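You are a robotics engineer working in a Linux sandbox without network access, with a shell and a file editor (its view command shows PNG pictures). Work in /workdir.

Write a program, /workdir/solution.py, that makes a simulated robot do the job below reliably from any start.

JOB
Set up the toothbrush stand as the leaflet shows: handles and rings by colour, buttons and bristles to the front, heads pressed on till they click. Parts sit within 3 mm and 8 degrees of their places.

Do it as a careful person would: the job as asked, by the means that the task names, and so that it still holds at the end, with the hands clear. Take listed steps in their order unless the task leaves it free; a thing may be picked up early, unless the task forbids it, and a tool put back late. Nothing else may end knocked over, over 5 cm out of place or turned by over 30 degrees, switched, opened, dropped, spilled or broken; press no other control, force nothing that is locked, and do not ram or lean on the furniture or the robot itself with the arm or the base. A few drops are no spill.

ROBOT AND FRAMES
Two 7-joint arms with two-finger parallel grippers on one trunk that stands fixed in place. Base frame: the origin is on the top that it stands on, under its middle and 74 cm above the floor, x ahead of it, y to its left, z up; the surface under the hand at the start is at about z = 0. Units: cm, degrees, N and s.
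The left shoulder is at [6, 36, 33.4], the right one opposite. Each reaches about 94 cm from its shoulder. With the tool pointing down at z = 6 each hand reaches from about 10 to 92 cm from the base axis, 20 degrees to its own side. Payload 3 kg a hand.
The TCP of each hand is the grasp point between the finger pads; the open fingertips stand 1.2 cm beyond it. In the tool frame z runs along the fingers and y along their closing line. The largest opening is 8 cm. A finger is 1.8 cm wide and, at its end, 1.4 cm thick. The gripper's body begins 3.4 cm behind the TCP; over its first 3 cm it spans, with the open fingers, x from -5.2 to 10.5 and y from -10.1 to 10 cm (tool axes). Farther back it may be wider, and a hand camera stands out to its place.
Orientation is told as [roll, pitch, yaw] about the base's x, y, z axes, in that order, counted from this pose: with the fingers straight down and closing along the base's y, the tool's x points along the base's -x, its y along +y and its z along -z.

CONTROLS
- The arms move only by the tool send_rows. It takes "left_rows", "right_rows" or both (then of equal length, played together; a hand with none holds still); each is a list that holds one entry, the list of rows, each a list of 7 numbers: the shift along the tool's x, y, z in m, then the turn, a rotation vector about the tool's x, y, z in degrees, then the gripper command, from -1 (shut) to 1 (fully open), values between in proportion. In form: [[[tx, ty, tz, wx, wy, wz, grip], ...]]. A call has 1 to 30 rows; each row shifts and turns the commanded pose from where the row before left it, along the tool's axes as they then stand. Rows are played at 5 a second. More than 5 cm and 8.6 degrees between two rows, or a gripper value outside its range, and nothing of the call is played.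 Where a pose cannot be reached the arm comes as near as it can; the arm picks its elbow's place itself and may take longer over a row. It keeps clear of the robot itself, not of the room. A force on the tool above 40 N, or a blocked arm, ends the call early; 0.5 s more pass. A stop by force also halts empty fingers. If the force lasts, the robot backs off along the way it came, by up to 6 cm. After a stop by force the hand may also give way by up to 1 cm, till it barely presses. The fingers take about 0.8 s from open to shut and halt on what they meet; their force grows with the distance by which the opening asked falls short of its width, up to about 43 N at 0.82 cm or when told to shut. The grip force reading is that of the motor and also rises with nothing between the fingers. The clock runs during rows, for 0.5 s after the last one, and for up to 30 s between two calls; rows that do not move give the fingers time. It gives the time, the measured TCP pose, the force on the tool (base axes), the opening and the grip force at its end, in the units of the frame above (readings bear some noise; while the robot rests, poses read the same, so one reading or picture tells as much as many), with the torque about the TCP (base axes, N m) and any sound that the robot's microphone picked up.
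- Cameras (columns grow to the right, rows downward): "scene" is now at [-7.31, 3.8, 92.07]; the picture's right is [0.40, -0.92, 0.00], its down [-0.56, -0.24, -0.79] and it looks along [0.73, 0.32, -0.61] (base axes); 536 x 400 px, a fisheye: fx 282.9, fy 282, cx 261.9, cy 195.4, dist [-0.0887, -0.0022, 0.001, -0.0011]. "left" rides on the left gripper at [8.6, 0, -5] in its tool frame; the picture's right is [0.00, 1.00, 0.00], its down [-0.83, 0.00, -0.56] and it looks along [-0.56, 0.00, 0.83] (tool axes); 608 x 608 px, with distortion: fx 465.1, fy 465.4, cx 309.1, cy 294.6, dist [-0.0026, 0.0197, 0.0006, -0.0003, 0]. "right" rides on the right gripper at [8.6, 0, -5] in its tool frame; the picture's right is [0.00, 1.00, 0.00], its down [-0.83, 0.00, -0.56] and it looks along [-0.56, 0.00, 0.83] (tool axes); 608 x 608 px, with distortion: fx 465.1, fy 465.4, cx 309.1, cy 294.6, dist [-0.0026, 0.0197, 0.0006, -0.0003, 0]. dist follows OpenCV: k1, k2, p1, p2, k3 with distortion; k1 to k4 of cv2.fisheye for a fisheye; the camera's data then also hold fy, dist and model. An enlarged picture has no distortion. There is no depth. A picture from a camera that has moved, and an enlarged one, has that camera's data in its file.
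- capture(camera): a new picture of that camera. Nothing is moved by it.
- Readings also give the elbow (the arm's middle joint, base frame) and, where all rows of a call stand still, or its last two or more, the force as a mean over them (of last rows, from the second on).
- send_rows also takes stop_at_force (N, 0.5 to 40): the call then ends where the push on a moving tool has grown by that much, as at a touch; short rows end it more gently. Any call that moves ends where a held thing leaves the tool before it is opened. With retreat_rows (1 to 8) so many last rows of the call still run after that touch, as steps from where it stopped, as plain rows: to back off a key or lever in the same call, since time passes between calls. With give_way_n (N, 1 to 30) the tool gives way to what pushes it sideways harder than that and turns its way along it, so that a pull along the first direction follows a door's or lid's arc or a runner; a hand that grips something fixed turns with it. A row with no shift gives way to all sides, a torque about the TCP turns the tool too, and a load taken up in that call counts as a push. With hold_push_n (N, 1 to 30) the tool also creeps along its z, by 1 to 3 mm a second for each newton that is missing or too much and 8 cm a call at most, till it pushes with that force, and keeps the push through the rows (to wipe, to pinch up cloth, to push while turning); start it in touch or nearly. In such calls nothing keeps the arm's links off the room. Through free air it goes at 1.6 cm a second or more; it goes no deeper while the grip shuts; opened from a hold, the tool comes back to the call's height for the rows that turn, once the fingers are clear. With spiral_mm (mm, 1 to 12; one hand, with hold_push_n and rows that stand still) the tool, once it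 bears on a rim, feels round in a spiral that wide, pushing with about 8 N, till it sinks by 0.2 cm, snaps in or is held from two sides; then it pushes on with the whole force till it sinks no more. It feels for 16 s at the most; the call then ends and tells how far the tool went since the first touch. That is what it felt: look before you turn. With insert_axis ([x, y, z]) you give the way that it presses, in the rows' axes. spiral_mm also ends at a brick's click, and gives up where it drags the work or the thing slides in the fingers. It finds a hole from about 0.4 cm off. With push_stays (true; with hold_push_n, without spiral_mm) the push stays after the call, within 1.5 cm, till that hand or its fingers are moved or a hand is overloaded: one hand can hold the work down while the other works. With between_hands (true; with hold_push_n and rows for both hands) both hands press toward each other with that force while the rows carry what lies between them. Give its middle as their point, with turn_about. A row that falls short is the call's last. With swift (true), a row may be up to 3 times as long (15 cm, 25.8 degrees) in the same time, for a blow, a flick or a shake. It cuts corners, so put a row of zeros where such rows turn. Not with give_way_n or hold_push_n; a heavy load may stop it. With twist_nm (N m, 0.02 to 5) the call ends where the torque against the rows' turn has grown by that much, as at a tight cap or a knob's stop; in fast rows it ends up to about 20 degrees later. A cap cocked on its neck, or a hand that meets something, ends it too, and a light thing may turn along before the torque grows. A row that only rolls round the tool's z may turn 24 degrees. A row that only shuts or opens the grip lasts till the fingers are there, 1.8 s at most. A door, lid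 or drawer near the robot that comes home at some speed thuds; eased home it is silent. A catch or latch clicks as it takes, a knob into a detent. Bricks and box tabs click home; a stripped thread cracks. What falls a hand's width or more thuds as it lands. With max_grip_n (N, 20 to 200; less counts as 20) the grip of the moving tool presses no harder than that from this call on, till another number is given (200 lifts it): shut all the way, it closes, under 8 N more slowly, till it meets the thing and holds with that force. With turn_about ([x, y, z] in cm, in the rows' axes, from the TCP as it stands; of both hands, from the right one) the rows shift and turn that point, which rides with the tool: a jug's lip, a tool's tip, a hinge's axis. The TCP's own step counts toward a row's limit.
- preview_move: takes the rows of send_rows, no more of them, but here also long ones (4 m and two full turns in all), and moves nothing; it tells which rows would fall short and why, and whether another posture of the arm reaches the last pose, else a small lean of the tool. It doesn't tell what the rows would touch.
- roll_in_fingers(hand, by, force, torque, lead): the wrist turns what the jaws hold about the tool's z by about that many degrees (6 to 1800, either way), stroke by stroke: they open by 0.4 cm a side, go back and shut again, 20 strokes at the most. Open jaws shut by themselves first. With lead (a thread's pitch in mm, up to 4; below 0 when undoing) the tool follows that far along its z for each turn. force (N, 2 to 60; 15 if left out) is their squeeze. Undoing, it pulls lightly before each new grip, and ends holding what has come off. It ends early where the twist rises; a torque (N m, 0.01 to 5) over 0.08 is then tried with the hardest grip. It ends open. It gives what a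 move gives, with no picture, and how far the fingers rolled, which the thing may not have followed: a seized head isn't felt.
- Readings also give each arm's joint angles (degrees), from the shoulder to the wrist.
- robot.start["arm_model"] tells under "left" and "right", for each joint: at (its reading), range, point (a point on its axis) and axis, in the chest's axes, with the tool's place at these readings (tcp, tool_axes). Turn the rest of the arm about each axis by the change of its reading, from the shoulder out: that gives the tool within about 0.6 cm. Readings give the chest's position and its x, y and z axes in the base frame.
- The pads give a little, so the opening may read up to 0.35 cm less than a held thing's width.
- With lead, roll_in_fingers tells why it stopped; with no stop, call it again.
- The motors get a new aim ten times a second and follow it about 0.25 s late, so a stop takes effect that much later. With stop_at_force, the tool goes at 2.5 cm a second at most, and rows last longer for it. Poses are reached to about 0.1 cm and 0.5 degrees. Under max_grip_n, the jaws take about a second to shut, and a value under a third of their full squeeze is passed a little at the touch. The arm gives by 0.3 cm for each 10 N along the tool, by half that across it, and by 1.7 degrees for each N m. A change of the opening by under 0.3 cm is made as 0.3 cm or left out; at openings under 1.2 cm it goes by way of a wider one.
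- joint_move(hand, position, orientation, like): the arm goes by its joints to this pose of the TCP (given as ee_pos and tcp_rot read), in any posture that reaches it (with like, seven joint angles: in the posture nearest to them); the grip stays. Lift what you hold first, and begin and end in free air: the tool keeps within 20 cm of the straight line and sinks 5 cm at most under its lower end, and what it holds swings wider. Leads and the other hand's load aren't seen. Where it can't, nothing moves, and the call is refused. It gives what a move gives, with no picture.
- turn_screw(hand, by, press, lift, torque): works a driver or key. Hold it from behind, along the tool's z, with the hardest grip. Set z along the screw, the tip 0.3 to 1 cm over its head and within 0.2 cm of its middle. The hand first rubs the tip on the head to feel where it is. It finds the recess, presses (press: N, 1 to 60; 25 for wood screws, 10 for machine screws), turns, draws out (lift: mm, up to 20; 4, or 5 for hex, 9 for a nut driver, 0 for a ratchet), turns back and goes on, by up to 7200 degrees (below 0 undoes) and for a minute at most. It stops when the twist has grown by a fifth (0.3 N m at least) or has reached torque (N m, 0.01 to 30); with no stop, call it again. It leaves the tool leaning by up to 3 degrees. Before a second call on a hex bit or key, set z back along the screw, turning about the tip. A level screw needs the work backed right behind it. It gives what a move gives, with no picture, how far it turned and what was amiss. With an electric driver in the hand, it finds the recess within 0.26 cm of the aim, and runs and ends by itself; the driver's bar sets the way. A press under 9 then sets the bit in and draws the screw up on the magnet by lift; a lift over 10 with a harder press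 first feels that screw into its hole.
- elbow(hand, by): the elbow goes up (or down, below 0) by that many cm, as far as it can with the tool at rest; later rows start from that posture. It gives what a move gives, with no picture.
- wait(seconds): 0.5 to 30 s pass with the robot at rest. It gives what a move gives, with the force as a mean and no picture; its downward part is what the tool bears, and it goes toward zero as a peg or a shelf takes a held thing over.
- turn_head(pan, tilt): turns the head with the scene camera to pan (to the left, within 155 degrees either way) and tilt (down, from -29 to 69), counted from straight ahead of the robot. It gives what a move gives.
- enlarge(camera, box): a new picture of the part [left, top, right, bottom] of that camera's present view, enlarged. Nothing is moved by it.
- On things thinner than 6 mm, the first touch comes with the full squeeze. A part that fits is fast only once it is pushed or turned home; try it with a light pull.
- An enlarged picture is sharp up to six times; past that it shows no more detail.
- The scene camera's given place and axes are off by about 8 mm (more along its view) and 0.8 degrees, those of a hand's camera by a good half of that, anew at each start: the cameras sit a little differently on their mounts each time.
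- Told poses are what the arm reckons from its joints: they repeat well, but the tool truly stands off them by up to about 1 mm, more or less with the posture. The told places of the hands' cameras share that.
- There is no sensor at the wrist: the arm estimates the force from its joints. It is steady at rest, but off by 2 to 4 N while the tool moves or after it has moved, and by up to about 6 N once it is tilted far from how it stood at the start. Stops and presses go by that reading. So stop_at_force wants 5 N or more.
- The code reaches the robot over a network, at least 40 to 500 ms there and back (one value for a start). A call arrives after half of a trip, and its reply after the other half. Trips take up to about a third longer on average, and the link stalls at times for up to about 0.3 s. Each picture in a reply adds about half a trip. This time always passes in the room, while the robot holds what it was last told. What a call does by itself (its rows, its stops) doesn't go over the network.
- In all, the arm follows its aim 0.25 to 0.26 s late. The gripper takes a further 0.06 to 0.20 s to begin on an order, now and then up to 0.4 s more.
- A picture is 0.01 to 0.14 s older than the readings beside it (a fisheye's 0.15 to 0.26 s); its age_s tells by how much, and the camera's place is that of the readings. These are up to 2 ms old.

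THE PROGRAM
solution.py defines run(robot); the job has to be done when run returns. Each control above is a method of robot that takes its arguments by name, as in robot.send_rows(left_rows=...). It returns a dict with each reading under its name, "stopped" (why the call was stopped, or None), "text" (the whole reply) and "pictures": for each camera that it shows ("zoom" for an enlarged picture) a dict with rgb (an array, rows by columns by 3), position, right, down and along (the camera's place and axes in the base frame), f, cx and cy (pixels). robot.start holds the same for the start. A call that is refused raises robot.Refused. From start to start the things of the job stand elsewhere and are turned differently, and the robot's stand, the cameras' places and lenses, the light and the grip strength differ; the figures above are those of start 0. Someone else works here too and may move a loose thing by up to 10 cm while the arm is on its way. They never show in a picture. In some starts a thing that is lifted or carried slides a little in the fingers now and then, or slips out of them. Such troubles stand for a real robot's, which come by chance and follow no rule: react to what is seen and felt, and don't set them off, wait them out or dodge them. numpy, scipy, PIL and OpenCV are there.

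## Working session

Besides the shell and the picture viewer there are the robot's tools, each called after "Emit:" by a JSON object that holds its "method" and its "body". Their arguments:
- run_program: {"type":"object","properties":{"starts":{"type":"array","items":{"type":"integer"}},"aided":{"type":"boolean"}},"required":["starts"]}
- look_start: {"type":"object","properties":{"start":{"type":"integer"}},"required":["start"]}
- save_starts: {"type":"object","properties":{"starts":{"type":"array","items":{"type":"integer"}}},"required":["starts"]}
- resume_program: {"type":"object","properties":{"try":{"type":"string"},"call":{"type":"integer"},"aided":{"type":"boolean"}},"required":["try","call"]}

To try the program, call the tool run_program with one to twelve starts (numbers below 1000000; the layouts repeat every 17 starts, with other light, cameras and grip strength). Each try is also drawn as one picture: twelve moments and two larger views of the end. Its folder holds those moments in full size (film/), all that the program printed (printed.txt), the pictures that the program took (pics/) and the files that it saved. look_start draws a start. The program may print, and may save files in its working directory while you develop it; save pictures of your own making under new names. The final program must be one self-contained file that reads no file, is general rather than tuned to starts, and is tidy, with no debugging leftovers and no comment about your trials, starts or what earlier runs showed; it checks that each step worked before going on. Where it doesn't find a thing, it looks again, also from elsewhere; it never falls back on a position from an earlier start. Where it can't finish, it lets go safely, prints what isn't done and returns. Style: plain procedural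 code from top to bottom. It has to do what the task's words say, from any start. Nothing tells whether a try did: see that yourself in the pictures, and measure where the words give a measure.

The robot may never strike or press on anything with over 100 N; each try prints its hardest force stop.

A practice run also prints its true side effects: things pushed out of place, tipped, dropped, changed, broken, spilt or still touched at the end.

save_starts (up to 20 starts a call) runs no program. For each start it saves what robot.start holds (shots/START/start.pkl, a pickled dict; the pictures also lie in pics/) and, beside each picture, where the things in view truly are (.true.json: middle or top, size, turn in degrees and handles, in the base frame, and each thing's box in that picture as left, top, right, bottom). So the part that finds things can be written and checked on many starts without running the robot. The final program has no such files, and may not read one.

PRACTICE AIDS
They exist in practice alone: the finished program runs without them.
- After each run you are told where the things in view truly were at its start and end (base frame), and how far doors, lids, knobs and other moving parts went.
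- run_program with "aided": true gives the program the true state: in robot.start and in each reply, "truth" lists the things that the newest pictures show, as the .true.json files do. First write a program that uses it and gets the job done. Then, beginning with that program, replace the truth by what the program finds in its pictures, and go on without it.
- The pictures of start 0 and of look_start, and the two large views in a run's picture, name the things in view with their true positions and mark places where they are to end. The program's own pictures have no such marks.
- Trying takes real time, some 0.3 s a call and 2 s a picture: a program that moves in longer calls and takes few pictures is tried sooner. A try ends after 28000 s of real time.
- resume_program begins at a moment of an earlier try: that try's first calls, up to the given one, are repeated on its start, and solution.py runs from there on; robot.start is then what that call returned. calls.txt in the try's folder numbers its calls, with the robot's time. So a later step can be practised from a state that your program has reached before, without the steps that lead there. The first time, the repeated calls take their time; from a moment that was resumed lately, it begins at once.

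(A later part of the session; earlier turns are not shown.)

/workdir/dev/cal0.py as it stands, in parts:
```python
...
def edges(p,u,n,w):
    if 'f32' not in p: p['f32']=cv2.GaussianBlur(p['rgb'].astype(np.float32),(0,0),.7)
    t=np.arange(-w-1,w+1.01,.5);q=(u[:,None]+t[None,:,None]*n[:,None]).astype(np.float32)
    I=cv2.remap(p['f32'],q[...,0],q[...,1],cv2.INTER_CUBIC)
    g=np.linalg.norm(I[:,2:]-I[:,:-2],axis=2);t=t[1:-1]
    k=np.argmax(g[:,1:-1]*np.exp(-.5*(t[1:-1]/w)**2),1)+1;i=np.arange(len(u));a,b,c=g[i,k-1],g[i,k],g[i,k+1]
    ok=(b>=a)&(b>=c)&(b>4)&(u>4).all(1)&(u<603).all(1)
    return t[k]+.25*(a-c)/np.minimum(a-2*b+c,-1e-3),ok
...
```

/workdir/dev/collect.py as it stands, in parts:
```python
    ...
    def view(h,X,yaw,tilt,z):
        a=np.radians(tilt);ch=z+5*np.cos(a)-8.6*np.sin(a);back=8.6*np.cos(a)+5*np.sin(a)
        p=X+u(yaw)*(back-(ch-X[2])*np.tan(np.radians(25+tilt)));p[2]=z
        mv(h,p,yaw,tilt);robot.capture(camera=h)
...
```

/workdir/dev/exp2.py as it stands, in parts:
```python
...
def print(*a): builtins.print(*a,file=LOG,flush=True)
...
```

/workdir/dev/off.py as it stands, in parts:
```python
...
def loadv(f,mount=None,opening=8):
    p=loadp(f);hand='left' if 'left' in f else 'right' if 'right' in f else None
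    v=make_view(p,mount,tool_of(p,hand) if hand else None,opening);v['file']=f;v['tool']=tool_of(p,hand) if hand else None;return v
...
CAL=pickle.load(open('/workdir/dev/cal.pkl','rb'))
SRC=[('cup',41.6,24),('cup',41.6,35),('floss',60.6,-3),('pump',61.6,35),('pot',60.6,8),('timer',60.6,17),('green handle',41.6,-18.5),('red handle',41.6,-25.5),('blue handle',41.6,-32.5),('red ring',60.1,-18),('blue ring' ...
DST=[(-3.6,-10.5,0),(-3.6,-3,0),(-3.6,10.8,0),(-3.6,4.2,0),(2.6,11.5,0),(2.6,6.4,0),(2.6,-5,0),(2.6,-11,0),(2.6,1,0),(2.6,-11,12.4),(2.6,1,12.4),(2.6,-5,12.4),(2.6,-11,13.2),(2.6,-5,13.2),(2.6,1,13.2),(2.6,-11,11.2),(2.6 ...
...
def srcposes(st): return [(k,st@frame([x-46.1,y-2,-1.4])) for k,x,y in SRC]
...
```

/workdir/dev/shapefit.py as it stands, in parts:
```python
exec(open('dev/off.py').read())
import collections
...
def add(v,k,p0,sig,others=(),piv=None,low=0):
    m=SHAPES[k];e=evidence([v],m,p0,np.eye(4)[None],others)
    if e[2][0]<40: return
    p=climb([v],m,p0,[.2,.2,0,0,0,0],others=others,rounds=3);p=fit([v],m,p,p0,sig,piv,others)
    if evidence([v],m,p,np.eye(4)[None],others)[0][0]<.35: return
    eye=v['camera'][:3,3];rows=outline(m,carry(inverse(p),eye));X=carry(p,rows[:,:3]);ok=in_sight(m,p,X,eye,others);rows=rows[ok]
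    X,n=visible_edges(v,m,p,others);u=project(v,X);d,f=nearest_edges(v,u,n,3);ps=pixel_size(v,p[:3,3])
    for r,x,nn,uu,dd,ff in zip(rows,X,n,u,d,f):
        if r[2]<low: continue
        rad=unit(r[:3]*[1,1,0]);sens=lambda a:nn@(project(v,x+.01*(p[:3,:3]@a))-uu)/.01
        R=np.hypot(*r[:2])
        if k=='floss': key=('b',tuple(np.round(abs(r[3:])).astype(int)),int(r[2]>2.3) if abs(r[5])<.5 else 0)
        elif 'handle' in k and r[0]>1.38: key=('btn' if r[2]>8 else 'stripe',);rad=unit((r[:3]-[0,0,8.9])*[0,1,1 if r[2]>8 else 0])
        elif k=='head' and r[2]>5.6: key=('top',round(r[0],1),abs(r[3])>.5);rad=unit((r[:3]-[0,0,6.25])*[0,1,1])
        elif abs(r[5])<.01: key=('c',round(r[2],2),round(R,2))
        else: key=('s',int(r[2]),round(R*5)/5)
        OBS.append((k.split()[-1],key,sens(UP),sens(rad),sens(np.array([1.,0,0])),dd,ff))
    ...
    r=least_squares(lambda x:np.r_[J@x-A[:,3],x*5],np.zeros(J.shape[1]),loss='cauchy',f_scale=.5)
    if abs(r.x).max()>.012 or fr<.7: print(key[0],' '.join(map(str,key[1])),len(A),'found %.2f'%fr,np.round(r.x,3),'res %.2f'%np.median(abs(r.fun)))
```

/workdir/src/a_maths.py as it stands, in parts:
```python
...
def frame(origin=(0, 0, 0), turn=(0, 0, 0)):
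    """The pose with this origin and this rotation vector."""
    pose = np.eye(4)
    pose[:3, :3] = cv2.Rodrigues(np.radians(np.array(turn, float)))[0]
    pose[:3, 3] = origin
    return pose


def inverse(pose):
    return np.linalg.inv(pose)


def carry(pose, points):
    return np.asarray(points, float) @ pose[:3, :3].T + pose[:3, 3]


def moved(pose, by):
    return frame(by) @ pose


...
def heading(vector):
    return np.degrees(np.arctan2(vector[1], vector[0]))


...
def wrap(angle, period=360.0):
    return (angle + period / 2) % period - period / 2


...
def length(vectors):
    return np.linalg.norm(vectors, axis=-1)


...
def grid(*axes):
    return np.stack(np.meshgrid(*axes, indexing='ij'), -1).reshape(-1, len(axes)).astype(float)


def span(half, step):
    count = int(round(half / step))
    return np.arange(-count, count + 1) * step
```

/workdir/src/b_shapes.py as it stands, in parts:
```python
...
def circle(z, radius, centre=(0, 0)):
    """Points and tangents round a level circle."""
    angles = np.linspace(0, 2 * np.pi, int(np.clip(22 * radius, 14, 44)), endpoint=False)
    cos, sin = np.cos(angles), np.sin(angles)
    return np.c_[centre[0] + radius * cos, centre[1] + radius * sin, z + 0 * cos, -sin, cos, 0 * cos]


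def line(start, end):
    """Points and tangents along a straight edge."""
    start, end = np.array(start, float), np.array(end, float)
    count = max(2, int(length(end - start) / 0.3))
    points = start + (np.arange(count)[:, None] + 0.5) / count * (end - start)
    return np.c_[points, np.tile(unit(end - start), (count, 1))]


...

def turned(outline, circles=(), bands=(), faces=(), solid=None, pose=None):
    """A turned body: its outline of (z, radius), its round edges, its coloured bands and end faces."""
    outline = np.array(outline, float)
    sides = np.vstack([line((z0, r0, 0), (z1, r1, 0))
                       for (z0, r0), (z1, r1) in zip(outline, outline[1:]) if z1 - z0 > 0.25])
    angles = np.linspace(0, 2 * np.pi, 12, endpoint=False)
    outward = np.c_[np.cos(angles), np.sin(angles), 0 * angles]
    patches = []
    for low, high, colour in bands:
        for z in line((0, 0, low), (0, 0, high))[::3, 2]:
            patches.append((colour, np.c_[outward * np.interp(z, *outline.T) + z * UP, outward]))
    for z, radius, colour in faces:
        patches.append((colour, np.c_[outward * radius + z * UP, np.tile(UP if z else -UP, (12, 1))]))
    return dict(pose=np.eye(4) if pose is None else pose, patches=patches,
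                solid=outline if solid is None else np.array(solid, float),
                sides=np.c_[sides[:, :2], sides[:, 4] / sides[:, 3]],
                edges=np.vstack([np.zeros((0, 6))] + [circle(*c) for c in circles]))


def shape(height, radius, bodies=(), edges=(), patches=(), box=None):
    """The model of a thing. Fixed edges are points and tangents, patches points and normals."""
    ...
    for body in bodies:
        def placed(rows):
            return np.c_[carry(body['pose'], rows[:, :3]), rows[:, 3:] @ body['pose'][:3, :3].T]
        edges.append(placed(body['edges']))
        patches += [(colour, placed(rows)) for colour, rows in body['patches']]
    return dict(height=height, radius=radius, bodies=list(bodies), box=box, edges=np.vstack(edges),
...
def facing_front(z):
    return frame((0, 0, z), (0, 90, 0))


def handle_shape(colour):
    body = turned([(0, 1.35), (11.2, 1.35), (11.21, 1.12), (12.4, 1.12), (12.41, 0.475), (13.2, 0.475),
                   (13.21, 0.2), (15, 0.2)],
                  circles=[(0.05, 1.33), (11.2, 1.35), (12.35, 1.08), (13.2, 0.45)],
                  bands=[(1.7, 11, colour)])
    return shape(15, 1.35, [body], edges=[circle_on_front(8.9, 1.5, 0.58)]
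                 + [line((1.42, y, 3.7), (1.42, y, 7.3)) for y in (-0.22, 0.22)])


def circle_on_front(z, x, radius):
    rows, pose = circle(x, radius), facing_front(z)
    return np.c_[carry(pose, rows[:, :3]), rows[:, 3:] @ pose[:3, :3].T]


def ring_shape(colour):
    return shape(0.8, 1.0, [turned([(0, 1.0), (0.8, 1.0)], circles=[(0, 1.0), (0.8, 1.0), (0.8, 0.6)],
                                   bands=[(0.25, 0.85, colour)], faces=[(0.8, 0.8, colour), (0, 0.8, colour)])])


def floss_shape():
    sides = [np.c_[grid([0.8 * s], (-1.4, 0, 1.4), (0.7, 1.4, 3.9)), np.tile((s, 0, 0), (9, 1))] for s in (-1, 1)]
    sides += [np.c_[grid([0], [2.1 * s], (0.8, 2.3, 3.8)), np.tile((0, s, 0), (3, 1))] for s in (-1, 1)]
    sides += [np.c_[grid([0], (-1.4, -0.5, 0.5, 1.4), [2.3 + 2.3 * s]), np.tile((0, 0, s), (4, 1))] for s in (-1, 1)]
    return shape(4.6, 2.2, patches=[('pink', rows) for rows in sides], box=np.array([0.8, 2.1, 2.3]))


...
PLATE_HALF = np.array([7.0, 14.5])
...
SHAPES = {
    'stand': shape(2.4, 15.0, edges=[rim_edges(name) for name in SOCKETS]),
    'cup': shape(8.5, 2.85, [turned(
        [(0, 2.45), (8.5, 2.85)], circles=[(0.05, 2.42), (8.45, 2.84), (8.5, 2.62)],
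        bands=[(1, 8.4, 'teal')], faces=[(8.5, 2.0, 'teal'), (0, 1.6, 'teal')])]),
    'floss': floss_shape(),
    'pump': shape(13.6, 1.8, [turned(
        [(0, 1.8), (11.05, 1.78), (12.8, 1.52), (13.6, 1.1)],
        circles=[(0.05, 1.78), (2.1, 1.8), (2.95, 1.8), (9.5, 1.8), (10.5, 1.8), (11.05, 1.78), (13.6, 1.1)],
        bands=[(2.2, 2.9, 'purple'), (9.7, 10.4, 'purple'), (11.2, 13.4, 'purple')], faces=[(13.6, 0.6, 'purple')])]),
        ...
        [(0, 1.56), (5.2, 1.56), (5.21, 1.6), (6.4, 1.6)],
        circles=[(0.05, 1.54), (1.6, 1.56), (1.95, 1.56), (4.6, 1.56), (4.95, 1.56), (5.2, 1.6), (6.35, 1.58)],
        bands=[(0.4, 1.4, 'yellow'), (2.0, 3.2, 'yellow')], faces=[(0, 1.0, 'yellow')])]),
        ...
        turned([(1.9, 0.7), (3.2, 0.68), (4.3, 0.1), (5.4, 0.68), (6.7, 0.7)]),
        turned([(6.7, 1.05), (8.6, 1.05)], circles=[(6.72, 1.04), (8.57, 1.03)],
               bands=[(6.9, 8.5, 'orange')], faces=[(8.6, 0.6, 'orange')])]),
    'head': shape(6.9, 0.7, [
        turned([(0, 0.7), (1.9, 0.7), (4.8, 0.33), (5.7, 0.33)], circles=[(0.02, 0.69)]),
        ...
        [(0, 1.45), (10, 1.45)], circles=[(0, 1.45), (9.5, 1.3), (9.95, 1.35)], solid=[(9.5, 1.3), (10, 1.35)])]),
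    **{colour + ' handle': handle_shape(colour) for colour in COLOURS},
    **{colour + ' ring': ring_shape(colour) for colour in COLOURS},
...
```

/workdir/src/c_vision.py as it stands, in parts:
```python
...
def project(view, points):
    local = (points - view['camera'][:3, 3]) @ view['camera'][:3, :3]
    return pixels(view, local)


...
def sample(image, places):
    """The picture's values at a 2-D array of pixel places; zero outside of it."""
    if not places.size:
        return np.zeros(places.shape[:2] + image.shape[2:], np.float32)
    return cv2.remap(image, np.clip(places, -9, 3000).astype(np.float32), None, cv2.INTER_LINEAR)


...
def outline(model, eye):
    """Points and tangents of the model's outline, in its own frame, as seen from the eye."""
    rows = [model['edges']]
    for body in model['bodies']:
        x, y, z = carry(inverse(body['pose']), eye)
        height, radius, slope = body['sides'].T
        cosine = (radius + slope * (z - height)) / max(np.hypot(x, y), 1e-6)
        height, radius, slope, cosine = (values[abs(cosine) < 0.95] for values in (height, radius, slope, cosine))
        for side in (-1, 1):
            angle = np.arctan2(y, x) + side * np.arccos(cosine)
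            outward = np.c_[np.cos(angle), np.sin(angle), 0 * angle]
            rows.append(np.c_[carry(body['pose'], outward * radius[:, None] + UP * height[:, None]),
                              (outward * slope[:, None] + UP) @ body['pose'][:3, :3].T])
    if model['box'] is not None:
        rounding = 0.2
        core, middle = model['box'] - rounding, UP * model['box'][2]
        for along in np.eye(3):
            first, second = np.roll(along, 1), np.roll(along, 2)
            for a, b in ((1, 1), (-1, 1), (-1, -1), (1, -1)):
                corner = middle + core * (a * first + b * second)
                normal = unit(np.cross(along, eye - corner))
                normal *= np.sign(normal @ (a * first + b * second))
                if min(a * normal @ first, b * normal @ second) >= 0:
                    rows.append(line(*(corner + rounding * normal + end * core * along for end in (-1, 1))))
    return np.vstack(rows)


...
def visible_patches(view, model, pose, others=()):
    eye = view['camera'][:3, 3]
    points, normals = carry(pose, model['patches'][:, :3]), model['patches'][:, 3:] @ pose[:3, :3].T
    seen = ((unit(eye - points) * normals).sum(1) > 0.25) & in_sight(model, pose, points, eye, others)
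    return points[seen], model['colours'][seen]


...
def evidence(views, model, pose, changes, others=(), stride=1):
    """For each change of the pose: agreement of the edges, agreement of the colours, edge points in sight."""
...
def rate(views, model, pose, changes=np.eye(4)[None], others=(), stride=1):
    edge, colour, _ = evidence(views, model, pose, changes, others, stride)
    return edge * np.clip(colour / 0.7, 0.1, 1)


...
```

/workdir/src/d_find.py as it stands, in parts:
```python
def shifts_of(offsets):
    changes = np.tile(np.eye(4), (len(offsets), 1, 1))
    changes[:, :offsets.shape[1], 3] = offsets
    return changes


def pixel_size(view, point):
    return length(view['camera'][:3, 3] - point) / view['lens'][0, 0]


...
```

View /workdir/view/a.png

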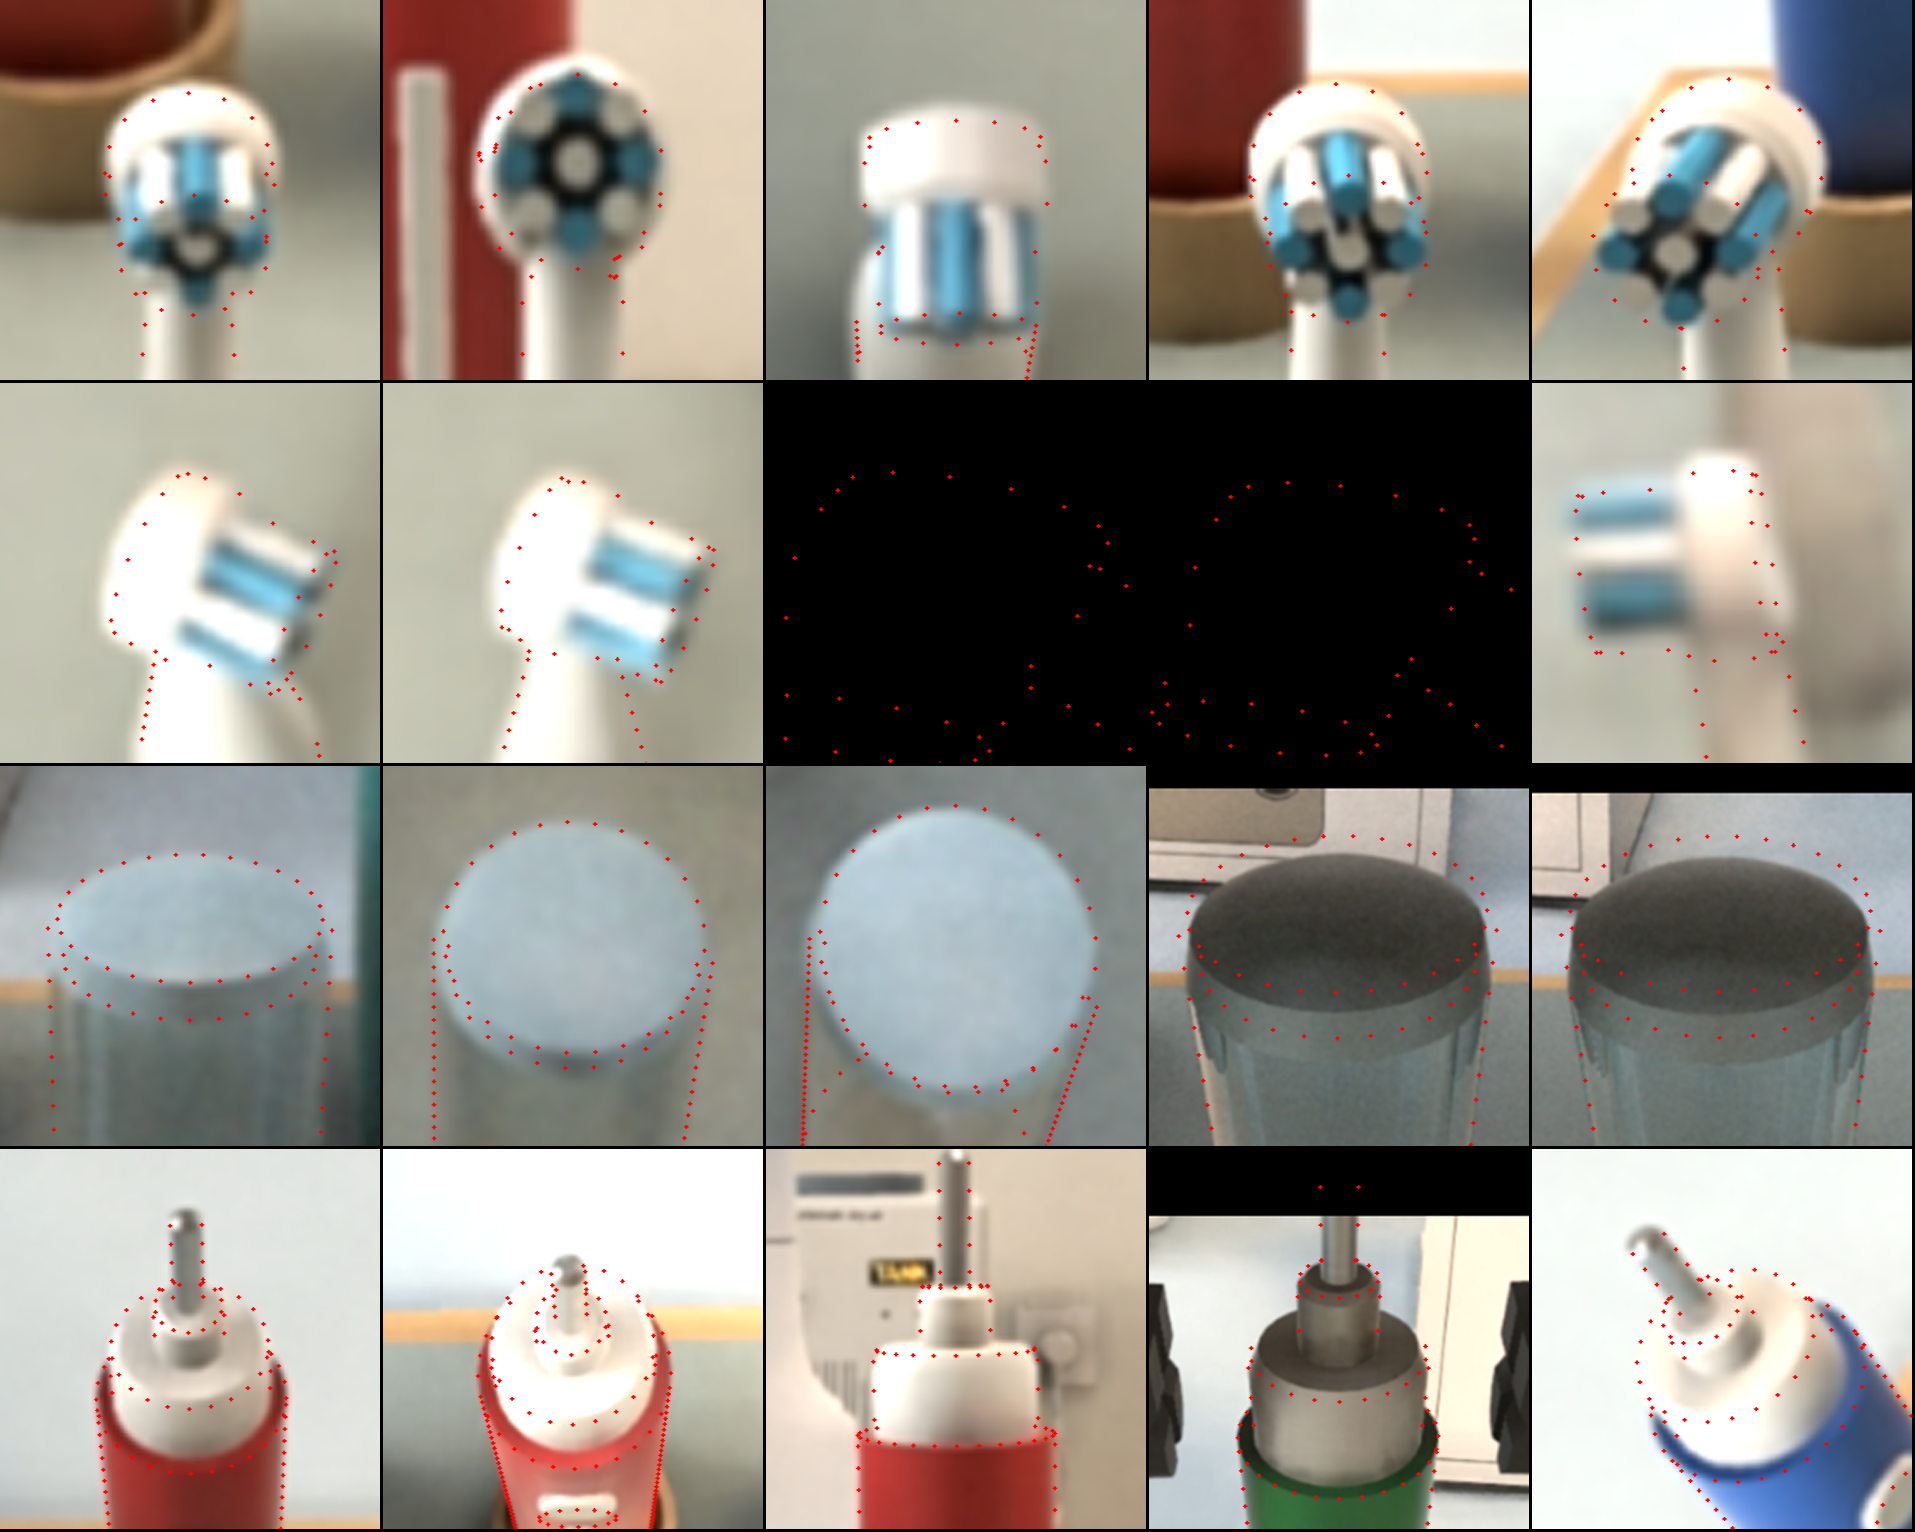

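```bash
cd /workdir; python - <<'EOF'
s=open('src/b_shapes.py').read()
a=s.index("def handle_shape");b=s.index("def ring_shape")
s=s[:a]+'''def handle_shape(colour):
    body = turned([(0, 1.35), (11.2, 1.35), (11.21, 1.15), (12.4, 1.07), (12.41, 0.49), (13.2, 0.44),
                   (13.21, 0.2), (15, 0.18)],
                  circles=[(0.07, 1.34), (11.2, 1.33), (11.2, 1.15), (12.4, 1.03), (13.2, 0.42)],
                  bands=[(1.7, 11, colour)])
    button = placed(facing_front(8.9), circle(1.44, 0.6))
    stripe = [line((1.4, y, 3.7), (1.4, y, 7.3)) for y in (-0.22, 0.22)]
    return shape(15, 1.35, [body], edges=[button] + stripe)


def head_shape():
    stem = turned([(0, 0.72), (1.9, 0.71), (3.4, 0.5), (4.8, 0.33), (5.7, 0.33)], circles=[(0.04, 0.71)])
    disc = turned([(-0.37, 0.63), (0.2, 0.63), (0.21, 0.5), (0.9, 0.5)], circles=[(-0.37, 0.62), (0.9, 0.48)],
                  pose=facing_front(6.28))
    tufts = [placed(disc['pose'] @ frame(turn=UP * angle), line((0.47, 0, 0.25), (0.47, 0, 0.9)))
             for angle in np.arange(22.5, 360, 45)]
    return shape(6.9, 0.7, [stem, disc], edges=tufts)


'''+s[b:]
a=s.index("    'head': shape(6.9");b=s.index("    **{colour + ' handle'")
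s=s[:a]+'''    'head': head_shape(),
    'cover': shape(10.0, 1.45, [turned(
        [(0, 1.45), (9.5, 1.44), (10, 1.33)], circles=[(0, 1.45), (9.5, 1.42), (10, 1.31)],
        solid=[(9.5, 1.42), (10, 1.33)])]),
'''+s[b:]
s=s.replace('''        def placed(rows):
            return np.c_[carry(body['pose'], rows[:, :3]), rows[:, 3:] @ body['pose'][:3, :3].T]
        edges.append(placed(body['edges']))
        patches += [(colour, placed(rows)) for''','''        edges.append(placed(body['pose'], body['edges']))
        patches += [(colour, placed(body['pose'], rows)) for''')
s=s.replace('''def turned(''','''def placed(pose, rows):
    """Rows of a point and a direction, carried by the pose."""
    return np.c_[carry(pose, rows[:, :3]), rows[:, 3:] @ pose[:3, :3].T]


def turned(''')
s=s.replace("(0.05, 2.42), (8.45, 2.84), (8.5, 2.62)","(0.08, 2.43), (8.46, 2.83), (8.48, 2.54)")
s=s.replace("[(0, 1.8), (11.05, 1.78), (12.8, 1.52), (13.6, 1.1)]","[(0, 1.82), (11.05, 1.81), (12.8, 1.57), (13.6, 1.13)]")
s=s.replace("[(0.05, 1.78), (2.1, 1.8), (2.95, 1.8), (9.5, 1.8), (10.5, 1.8), (11.05, 1.78), (13.6, 1.1)]","[(0.2, 1.79), (2.1, 1.81), (2.95, 1.81), (9.5, 1.81), (10.52, 1.81), (11.03, 1.79), (13.6, 1.1)]")
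s=s.replace("[(0.05, 1.54), (1.6, 1.56), (1.95, 1.56), (4.6, 1.56), (4.95, 1.56), (5.2, 1.6), (6.35, 1.58)]","[(0.12, 1.54), (1.61, 1.57), (1.94, 1.57), (4.6, 1.57), (4.96, 1.57), (5.2, 1.6), (6.34, 1.59)]")
s=s.replace("turned([(6.7, 1.05), (8.6, 1.05)], circles=[(6.72, 1.04), (8.57, 1.03)]","turned([(6.7, 1.01), (8.6, 1.03)], circles=[(6.7, 1.01), (8.56, 1.03)]")
s=s.replace("(0.8, 0.6)]","(0.8, 0.58)]")
s=s.replace("box=np.array([0.8, 2.1, 2.3])","box=np.array([0.8, 2.1, 2.3])")
open('src/b_shapes.py','w').write(s)
s=open('src/c_vision.py').read()
s=s.replace("rounding = 0.2","rounding = 0.3")
s=s.replace("""            rows.append(np.c_[carry(body['pose'], outward * radius[:, None] + UP * height[:, None]),
                              (outward * slope[:, None] + UP) @ body['pose'][:3, :3].T])""","""            rows.append(placed(body['pose'], np.c_[outward * radius[:, None] + UP * height[:, None],
                                                   outward * slope[:, None] + UP]))""")
open('src/c_vision.py','w').write(s)
EOF
sed -i 's/if abs(r.x).max()>.012 or fr<.7/if abs(r.x).max()>.02 or np.median(abs(r.fun))>.5/; s/p=climb(\[v\],m,p0,\[.2,.2,0,0,0,0\]/p=climb([v],m,p0,[.2,.2,.1,.7,.7,0]/' dev/shapefit.py; python dev/shapefit.py
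```

```text
008 0 91
009 1 37
009 5 37
009 6 37
cover c 0.0 1.45 3610 found 0.93 [-0.012 -0.016] res 0.86
cover c 10.0 1.31 2645 found 0.73 [-0.028  0.029] res 0.36
cover c 9.5 1.42 1817 found 0.72 [0.024 0.014] res 0.31
cup s 1 2.4 182 found 0.96 [-0.005] res 0.50
cup s 1 2.6 590 found 0.95 [-0.003] res 0.57
cup s 2 2.6 564 found 0.93 [-0.004] res 0.57
cup s 3 2.6 556 found 0.91 [-0.002] res 0.63
cup s 4 2.6 549 found 0.88 [-0.006] res 0.59
cup s 5 2.6 191 found 0.85 [-0.013] res 0.58
cup s 6 2.8 492 found 0.76 [-0.023] res 0.35
floss b (np.int64(0), np.int64(1), np.int64(0)) 0 858 found 0.99 [-0.021 -0.028] res 0.20
floss b (np.int64(0), np.int64(1), np.int64(0)) 1 861 found 0.97 [ 0.007 -0.023] res 0.25
floss b (np.int64(1), np.int64(0), np.int64(0)) 0 173 found 0.99 [0.022 0.011] res 0.25
handle btn 1762 found 0.71 [ 0.085 -0.016 -0.037] res 0.49
handle c 11.2 1.33 2076 found 0.60 [-0.019  0.019] res 0.77
handle c 12.4 1.03 1821 found 0.55 [-0.027 -0.042] res 0.45
handle c 13.2 0.42 1116 found 0.51 [-0.022 -0.039] res 0.76
handle s 13 0.4 190 found 0.54 [0.023] res 0.44
handle stripe 3853 found 0.91 [ 0.    -0.01  -0.025] res 0.25
head top -0.2 True 189 found 0.77 [ 0.031 -0.011  0.   ] res 0.27
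head top 0.1 True 192 found 0.79 [ 0.027 -0.01   0.   ] res 0.45
head top 0.4 True 669 found 0.83 [ 0.008 -0.022  0.   ] res 0.56
head top 0.7 True 684 found 0.81 [ 0.005 -0.022  0.   ] res 0.61
head top 0.9 False 1328 found 0.83 [-0.    -0.022 -0.01 ] res 0.41
pot c 0.12 1.54 1506 found 0.93 [-0.021 -0.007] res 0.17
pot c 1.61 1.57 1726 found 0.96 [0.023 0.014] res 0.16
pot c 1.94 1.57 1725 found 0.96 [0.025 0.01 ] res 0.21
pot c 4.96 1.57 1485 found 0.88 [ 0.039 -0.011] res 0.31
pot c 5.2 1.6 1583 found 0.87 [-0.009 -0.006] res 0.63
pot s 0 1.6 540 found 0.95 [-0.022] res 0.58
pot s 4 1.6 486 found 0.85 [0.007] res 0.54
pump c 0.2 1.79 76 found 1.00 [ 0.037 -0.   ] res 0.17
pump c 13.6 1.1 398 found 0.55 [ 0.034 -0.003] res 0.19
pump s 0 1.8 24 found 1.00 [-0.028] res 0.13
timer s 2 0.6 346 found 0.94 [0.003] res 0.51
```

```bash
cd /workdir; python - <<'EOF'
s=open('src/b_shapes.py').read()
s=s.replace("facing_front(8.9), circle(1.44, 0.6)","facing_front(8.97), circle(1.42, 0.59)").replace("line((1.4, y, 3.7), (1.4, y, 7.3))","line((1.38, y, 3.7), (1.38, y, 7.3))")
s=s.replace("(12.4, 1.03), (13.2, 0.42)","(12.4, 1.0), (13.2, 0.4)").replace("(9.5, 1.42), (10, 1.31)]","(9.52, 1.43), (10, 1.33)]").replace("np.array([0.8, 2.1, 2.3])","np.array([0.79, 2.1, 2.3])")
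open('src/b_shapes.py','w').write(s)
EOF
cat >> src/d_find.py <<'EOF'
def sweep(views, model, attitudes, middles, half=2.0):
    """The best pose in each square round the middles, for each attitude: a list of (rating, pose), best first."""
    found = []
    rough = shifts_of(grid(span(half, 0.5), span(half, 0.5)))
    for middle in middles:
        useful = [view for view in views if shows(view, middle + UP * 2)]
        if not useful:
            continue
        step = 2.2 * min(pixel_size(view, middle) for view in useful)
        for attitude in attitudes:
            pose = moved(attitude, middle)
            changes = shifts_of(grid(span(half, step), span(half, step)))
            if len(model['colours']):
                coloured = rough[evidence(useful, model, pose, rough, stride=3)[1] > 0.4, :2, 3]
                if not len(coloured):
                    continue
                changes = changes[(abs(changes[:, None, :2, 3] - coloured).max(2) < 0.5).any(1)]
            ratings = rate(useful, model, pose, changes, stride=3)
            found.append((ratings.max(), changes[ratings.argmax()] @ pose))
    return sorted(found, key=lambda entry: -entry[0])


def shows(view, point, margin=0):
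    column, row = project(view, np.asarray(point, float))
    height, width = view['flow'].shape[:2]
    return margin < column < width - margin and margin < row < height - margin


EOF
cat > /tmp/t.py <<'EOF'
exec(open('dev/off.py').read())
for s in (0,1,5,6,7,10,14,15,16,19):
    V=[]
    for h in ('left','right'):
        V+=[loadv(f,CAL[s,h][0]) for f in sorted(glob.glob(f'runs/011_start{s}/pics/*_{h}.png'))[6:9]]
    st=frame((CAL[s,'left'][1][:3,3]+CAL[s,'right'][1][:3,3])/2,UP*heading(CAL[s,'left'][1][:3,0]));S=srcposes(st)
    mids=carry(st,np.c_[grid(span(12,4)+5.5,span(36,4)),np.full(7*19,-1.4)]);out=[];t=time.time()
    for k in ['cup','floss','pump','pot','timer','red handle','green handle','blue handle','red ring','green ring','blue ring','cover','head']:
        m=SHAPES[k];A=[frame(turn=UP*(heading(st[:3,0])+a)) for a in (range(0,180,15) if k=='floss' else [0])]
        F=sweep(V,m,A,mids);T=[];fa=[]
        for a,p in S:
            if a==k:
                c=[(r,q) for r,q in F if length(q[:3,3]-p[:3,3])<1]
                if not c: T.append('MISS');continue
                q=fit(V,m,c[0][1],c[0][1],[1,1,.1,.5,.5,10]);e=evidence(V,m,q,np.eye(4)[None],[(SHAPES[x],y) for x,y in S if y is not p])
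                T.append('%.2f>%.2f/%.1f(%.1f)'%(c[0][0],e[0][0],e[1][0],10*length(q[:2,3]-p[:2,3])))
        fa=[r for r,q in F if all(length(q[:3,3]-p[:3,3])>2 for a,p in S if a==k or k in('head','cover')) and (abs(carry(inverse(st),q[:3,3]))[:2]>PLATE_HALF).any()]
        out.append(k[:1]+k.split()[-1][:4]+' '+' '.join(T)+' F%.2f'%max(fa+[0]))
    print(s,'%.0fs'%(time.time()-t),' | '.join(out))
EOF
python /tmp/t.py
```

```text
0 15s ccup 0.83>0.83/0.8(0.4) 0.70>0.78/0.7(0.8) F0.11 | fflos 0.74>0.78/1.0(0.4) F0.21 | ppump 0.76>0.77/1.0(0.5) F0.00 | ppot 0.79>0.80/1.0(0.4) F0.50 | ttime 0.64>0.67/1.0(0.4) F0.00 | rhand 0.61>0.69/0.7(0.4) F0.01 | ghand 0.55>0.64/0.6(0.4) F0.11 | bhand 0.52>0.73/0.5(0.6) F0.01 | rring 0.72>0.73/0.8(0.3) F0.10 | gring 0.46>0.67/0.5(0.4) F0.00 | bring 0.48>0.69/0.5(0.4) F0.00 | ccove 0.57>0.60/1.0(0.3) 0.46>0.48/1.0(0.6) 0.48>0.52/1.0(1.0) F0.29 | hhead 0.51>0.49/1.0(0.4) 0.45>0.47/1.0(0.4) 0.50>0.54/1.0(0.5) F0.26
1 15s ccup 0.84>0.84/0.9(0.4) 0.72>0.78/0.8(0.4) F0.10 | fflos 0.73>0.79/0.9(0.4) F0.19 | ppump 0.76>0.76/1.0(0.7) F0.00 | ppot 0.78>0.81/0.9(0.5) F0.48 | ttime 0.64>0.66/0.9(0.5) F0.00 | rhand 0.52>0.69/0.7(1.5) F0.00 | ghand 0.62>0.62/0.7(0.6) F0.06 | bhand 0.55>0.69/0.6(1.7) F0.00 | rring 0.78>0.80/0.7(1.1) F0.11 | gring 0.81>0.81/1.0(1.3) F0.13 | bring 0.82>0.83/1.0(1.3) F0.09 | ccove 0.56>0.60/1.0(0.4) 0.44>0.50/1.0(0.9) 0.50>0.53/1.0(1.0) F0.31 | hhead 0.52>0.52/1.0(0.7) 0.48>0.49/1.0(0.9) 0.48>0.52/1.0(0.9) F0.27
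5 14s ccup 0.86>0.86/0.9(1.3) 0.75>0.81/0.8(0.9) F0.11 | fflos 0.77>0.82/0.8(0.3) F0.12 | ppump 0.80>0.81/1.0(0.7) F0.00 | ppot 0.80>0.81/0.9(0.6) F0.49 | ttime 0.66>0.70/0.8(0.4) F0.00 | rhand 0.57>0.68/0.7(1.4) F0.00 | ghand 0.59>0.63/0.7(0.2) F0.08 | bhand 0.56>0.69/0.7(1.6) F0.00 | rring 0.79>0.80/0.7(0.5) F0.13 | gring 0.79>0.80/0.9(0.8) F0.13 | bring 0.80>0.82/1.0(0.7) F0.09 | ccove 0.64>0.66/1.0(0.8) 0.53>0.55/1.0(0.9) 0.56>0.59/1.0(0.1) F0.31 | hhead 0.53>0.52/1.0(0.3) 0.47>0.50/1.0(0.4) 0.52>0.54/1.0(0.5) F0.29
6 15s ccup 0.81>0.80/0.8(0.4) 0.68>0.77/0.7(0.9) F0.09 | fflos 0.70>0.74/0.9(0.3) F0.19 | ppump 0.72>0.76/1.0(0.6) F0.00 | ppot 0.75>0.77/0.9(0.3) F0.44 | ttime 0.62>0.66/1.0(0.3) F0.00 | rhand 0.49>0.61/0.7(0.8) F0.01 | ghand 0.43>0.57/0.5(0.8) F0.01 | bhand 0.39>0.67/0.5(0.8) F0.01 | rring 0.70>0.71/0.9(0.5) F0.10 | gring 0.53>0.68/0.5(0.8) F0.00 | bring MISS F0.00 | ccove 0.52>0.56/1.0(0.1) 0.43>0.46/1.0(0.5) 0.46>0.50/1.0(0.6) F0.27 | hhead 0.40>0.41/1.0(0.3) 0.36>0.42/1.0(0.5) 0.45>0.49/1.0(0.7) F0.22
7 15s ccup 0.81>0.81/0.9(0.9) 0.69>0.76/0.8(0.6) F0.13 | fflos 0.82>0.84/0.8(0.7) F0.15 | ppump 0.68>0.71/1.0(0.6) F0.00 | ppot 0.76>0.80/0.9(0.9) F0.13 | ttime 0.62>0.66/0.8(0.7) F0.00 | rhand 0.57>0.67/0.7(0.5) F0.00 | ghand 0.56>0.64/0.7(0.0) F0.10 | bhand 0.45>0.67/0.6(0.3) F0.00 | rring 0.80>0.81/0.8(0.5) F0.09 | gring 0.81>0.81/1.0(0.7) F0.14 | bring 0.81>0.83/1.0(0.6) F0.09 | ccove 0.54>0.58/1.0(0.6) 0.42>0.46/1.0(0.3) 0.43>0.44/1.0(0.0) F0.27 | hhead 0.62>0.63/1.0(0.6) 0.63>0.64/1.0(0.6) 0.56>0.54/1.0(0.8) F0.35
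10 15s ccup 0.85>0.85/0.9(0.2) 0.75>0.80/0.8(0.9) F0.09 | fflos 0.72>0.78/0.9(0.4) F0.26 | ppump 0.80>0.81/0.9(0.6) F0.00 | ppot 0.79>0.81/0.9(0.6) F0.50 | ttime 0.64>0.68/1.0(0.4) F0.00 | rhand 0.54>0.67/0.7(1.3) F0.00 | ghand 0.60>0.63/0.6(0.7) F0.00 | bhand 0.42>0.66/0.6(0.2) F0.00 | rring 0.79>0.80/0.7(0.3) F0.09 | gring 0.66>0.75/0.6(0.7) F0.12 | bring 0.56>0.77/0.5(0.6) F0.02 | ccove 0.59>0.64/1.0(0.0) 0.59>0.59/1.0(0.8) 0.63>0.63/1.0(1.4) F0.27 | hhead 0.51>0.49/1.0(0.1) 0.47>0.50/1.0(0.3) 0.49>0.55/1.0(0.3) F0.20
14 15s ccup 0.38>0.50/0.8(6.0) 0.67>0.79/0.7(0.5) F0.03 | fflos 0.72>0.73/1.0(0.1) F0.19 | ppump 0.63>0.75/1.0(0.5) F0.00 | ppot 0.76>0.80/0.9(0.1) F0.00 | ttime 0.58>0.63/0.8(0.2) F0.00 | rhand 0.63>0.64/0.7(0.7) F0.12 | ghand 0.54>0.67/0.6(0.7) F0.00 | bhand 0.41>0.64/0.6(1.0) F0.00 | rring 0.72>0.77/0.7(0.2) F0.16 | gring 0.45>0.69/0.5(0.2) F0.15 | bring 0.73>0.75/0.7(0.2) F0.08 | ccove 0.46>0.48/1.0(0.3) 0.47>0.48/1.0(0.2) 0.57>0.61/1.0(0.4) F0.28 | hhead 0.43>0.43/1.0(0.5) 0.40>0.42/1.0(0.3) 0.35>0.40/1.0(0.2) F0.29
15 14s ccup 0.46>0.54/0.8(7.1) 0.75>0.82/0.7(0.5) F0.03 | fflos 0.73>0.75/1.0(0.6) F0.24 | ppump 0.72>0.79/1.0(0.3) F0.00 | ppot 0.78>0.80/0.9(0.1) F0.00 | ttime 0.63>0.66/0.9(0.2) F0.00 | rhand 0.53>0.61/0.7(1.1) F0.07 | ghand 0.44>0.63/0.5(0.8) F0.00 | bhand 0.23>0.60/0.5(1.5) F0.00 | rring 0.73>0.74/0.8(0.5) F0.22 | gring 0.37>0.65/0.5(1.1) F0.15 | bring 0.51>0.70/0.6(0.7) F0.07 | ccove 0.56>0.59/1.0(0.1) 0.53>0.55/1.0(0.5) 0.62>0.65/1.0(0.2) F0.29 | hhead 0.42>0.44/1.0(0.6) 0.43>0.43/1.0(0.7) 0.35>0.38/1.0(0.8) F0.27
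16 14s ccup 0.30>0.44/0.6(7.4) 0.59>0.85/0.5(0.3) F0.01 | fflos 0.80>0.79/1.0(0.4) F0.16 | ppump 0.69>0.81/1.0(0.1) F0.00 | ppot 0.78>0.81/1.0(0.4) F0.19 | ttime 0.67>0.70/0.8(0.6) F0.00 | rhand 0.55>0.65/0.7(0.7) F0.10 | ghand 0.47>0.66/0.5(0.6) F0.00 | bhand MISS F0.00 | rring 0.78>0.79/0.9(0.2) F0.15 | gring 0.53>0.68/0.6(0.3) F0.05 | bring 0.65>0.73/0.6(0.3) F0.06 | ccove 0.59>0.62/1.0(0.6) 0.64>0.66/1.0(0.1) 0.67>0.71/1.0(0.2) F0.27 | hhead 0.45>0.46/1.0(0.5) 0.44>0.45/1.0(0.4) 0.37>0.42/1.0(0.5) F0.27
19 15s ccup 0.84>0.84/0.8(1.3) 0.75>0.80/0.7(1.3) F0.10 | fflos 0.69>0.72/1.0(0.5) F0.16 | ppump 0.75>0.77/0.9(0.7) F0.00 | ppot 0.75>0.78/0.9(0.7) F0.42 | ttime 0.64>0.66/0.8(0.5) F0.00 | rhand 0.55>0.70/0.7(1.9) F0.00 | ghand 0.54>0.66/0.6(0.5) F0.03 | bhand 0.50>0.70/0.5(1.8) F0.00 | rring 0.79>0.81/1.0(0.7) F0.11 | gring 0.76>0.82/0.6(1.1) F0.00 | bring 0.61>0.81/0.5(0.9) F0.00 | ccove 0.56>0.58/1.0(0.9) 0.50>0.53/1.0(1.2) 0.51>0.55/1.0(0.9) F0.31 | hhead 0.38>0.40/1.0(0.2) 0.37>0.38/1.0(1.4) 0.41>0.47/1.0(0.9) F0.34
```

```bash
cd /workdir; cat > /tmp/t.py <<'EOF'
exec(open('dev/off.py').read())
import collections
G=collections.defaultdict(list)
for s in (0,1,5,6,7,10,14,15,16,19):
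  for h in ('left','right'):
    st=CAL[s,h][1];S=srcposes(st);L=collections.defaultdict(list)
    for f in sorted(glob.glob(f'runs/011_start{s}/pics/*_{h}.png'))[1:9]:
        v=loadv(f,CAL[s,h][0])
        def add(n,X):
            u=project(v,X)[None];ok=sample(v['flow'],u)[0,:,2]>.99;u=np.round(u[0][ok]).astype(int);L[n]+=list(v['hsv'][u[:,1],u[:,0]])
        for k,p in S:
            X,N=visible_patches(v,SHAPES[k],p,[(SHAPES[x],y) for x,y in S if y is not p])
            if len(X): add(k,X)
        add('plate',carry(st,np.c_[grid([-.2],[-8,-2,2.5,8]),np.zeros(4)]))
        add('tray',carry(st,np.c_[grid([9.5],span(14,2)),np.full(15,-1.4)]))
        add('wood',carry(st,np.c_[grid([20.2],span(30,2)),np.full(31,-1.3)]))
        add('table',carry(st,np.c_[grid([22.5],span(30,2)),np.full(31,-2.3)]))
    for n in L:
        if len(L[n])>5: G[n].append(np.array(L[n]))
for n in G:
    A=np.vstack(G[n]);c=np.degrees(np.angle(np.exp(1j*np.radians(A[:,0])).mean()));H=c+wrap(A[:,0]-c)
    print('%-13s'%n,'hue',np.percentile(H,[5,20,50,80,95]).round(),'sat',np.percentile(A[:,1],[5,20,50,80,95]).round(2),'val',np.percentile(A[:,2],[5,50,95]).round(2),'medsat range',np.round([f([np.median(a[:,1]) for a in G[n]]) for f in (min,max)],2),'medhue',np.round([f([np.median(c+wrap(a[:,0]-c)) for a in G[n]]) for f in (min,max)]))
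EOF
python /tmp/t.py
```

```text
cup           hue [156. 168. 175. 180. 184.] sat [0.22 0.36 0.54 0.69 0.88] val [0.13 0.3  0.53] medsat range [0.36 0.65] medhue [165. 185.]
floss         hue [-25. -18. -12.  -7.  -2.] sat [0.25 0.31 0.36 0.39 0.42] val [0.34 0.56 0.97] medsat range [0.31 0.41] medhue [-21.  -7.]
pump          hue [-96. -93. -90. -85. -72.] sat [0.3  0.38 0.42 0.45 0.48] val [0.32 0.5  0.64] medsat range [0.39 0.48] medhue [-99. -72.]
pot           hue [42. 45. 48. 51. 55.] sat [0.57 0.69 0.77 0.82 0.86] val [0.33 0.49 0.75] medsat range [0.72 0.8 ] medhue [42. 56.]
timer         hue [22. 23. 25. 27. 28.] sat [0.59 0.7  0.78 0.84 0.87] val [0.3  0.74 1.  ] medsat range [0.73 0.85] medhue [22. 28.]
green handle  hue [ 63.  94. 119. 127. 134.] sat [0.15 0.33 0.44 0.49 0.58] val [0.15 0.33 0.53] medsat range [0.42 0.49] medhue [105. 131.]
red handle    hue [ 2.  4.  7. 15. 28.] sat [0.16 0.4  0.61 0.7  0.77] val [0.23 0.4  0.59] medsat range [0.54 0.65] medhue [3. 9.]
blue handle   hue [-166. -145. -142. -133.   11.] sat [0.06 0.17 0.41 0.57 0.63] val [0.16 0.36 0.63] medsat range [0.3  0.52] medhue [-145. -132.]
red ring      hue [0. 2. 4. 6. 9.] sat [0.34 0.48 0.6  0.7  0.73] val [0.26 0.67 0.84] medsat range [0.53 0.69] medhue [1. 6.]
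blue ring     hue [-150. -145. -142. -140. -136.] sat [0.16 0.31 0.5  0.6  0.64] val [0.26 0.61 0.8 ] medsat range [0.29 0.62] medhue [-146. -137.]
green ring    hue [102. 116. 127. 134. 149.] sat [0.12 0.25 0.39 0.49 0.55] val [0.25 0.55 0.77] medsat range [0.26 0.54] medhue [104. 147.]
plate         hue [28. 33. 40. 50. 77.] sat [0.06 0.1  0.14 0.19 0.25] val [0.53 0.75 0.94] medsat range [0.08 0.24] medhue [26. 67.]
tray          hue [ 39.  57.  87. 130. 164.] sat [0.05 0.07 0.09 0.12 0.17] val [0.42 0.58 0.7 ] medsat range [0.07 0.18] medhue [ 35. 142.]
wood          hue [27. 31. 34. 37. 42.] sat [0.19 0.3  0.38 0.43 0.47] val [0.55 0.77 0.93] medsat range [0.3  0.45] medhue [28. 41.]
table         hue [ 25.  79. 167. 187. 198.] sat [0.02 0.04 0.06 0.1  0.16] val [0.61 0.78 0.93] medsat range [0.01 0.12] medhue [ 25. 193.]
```

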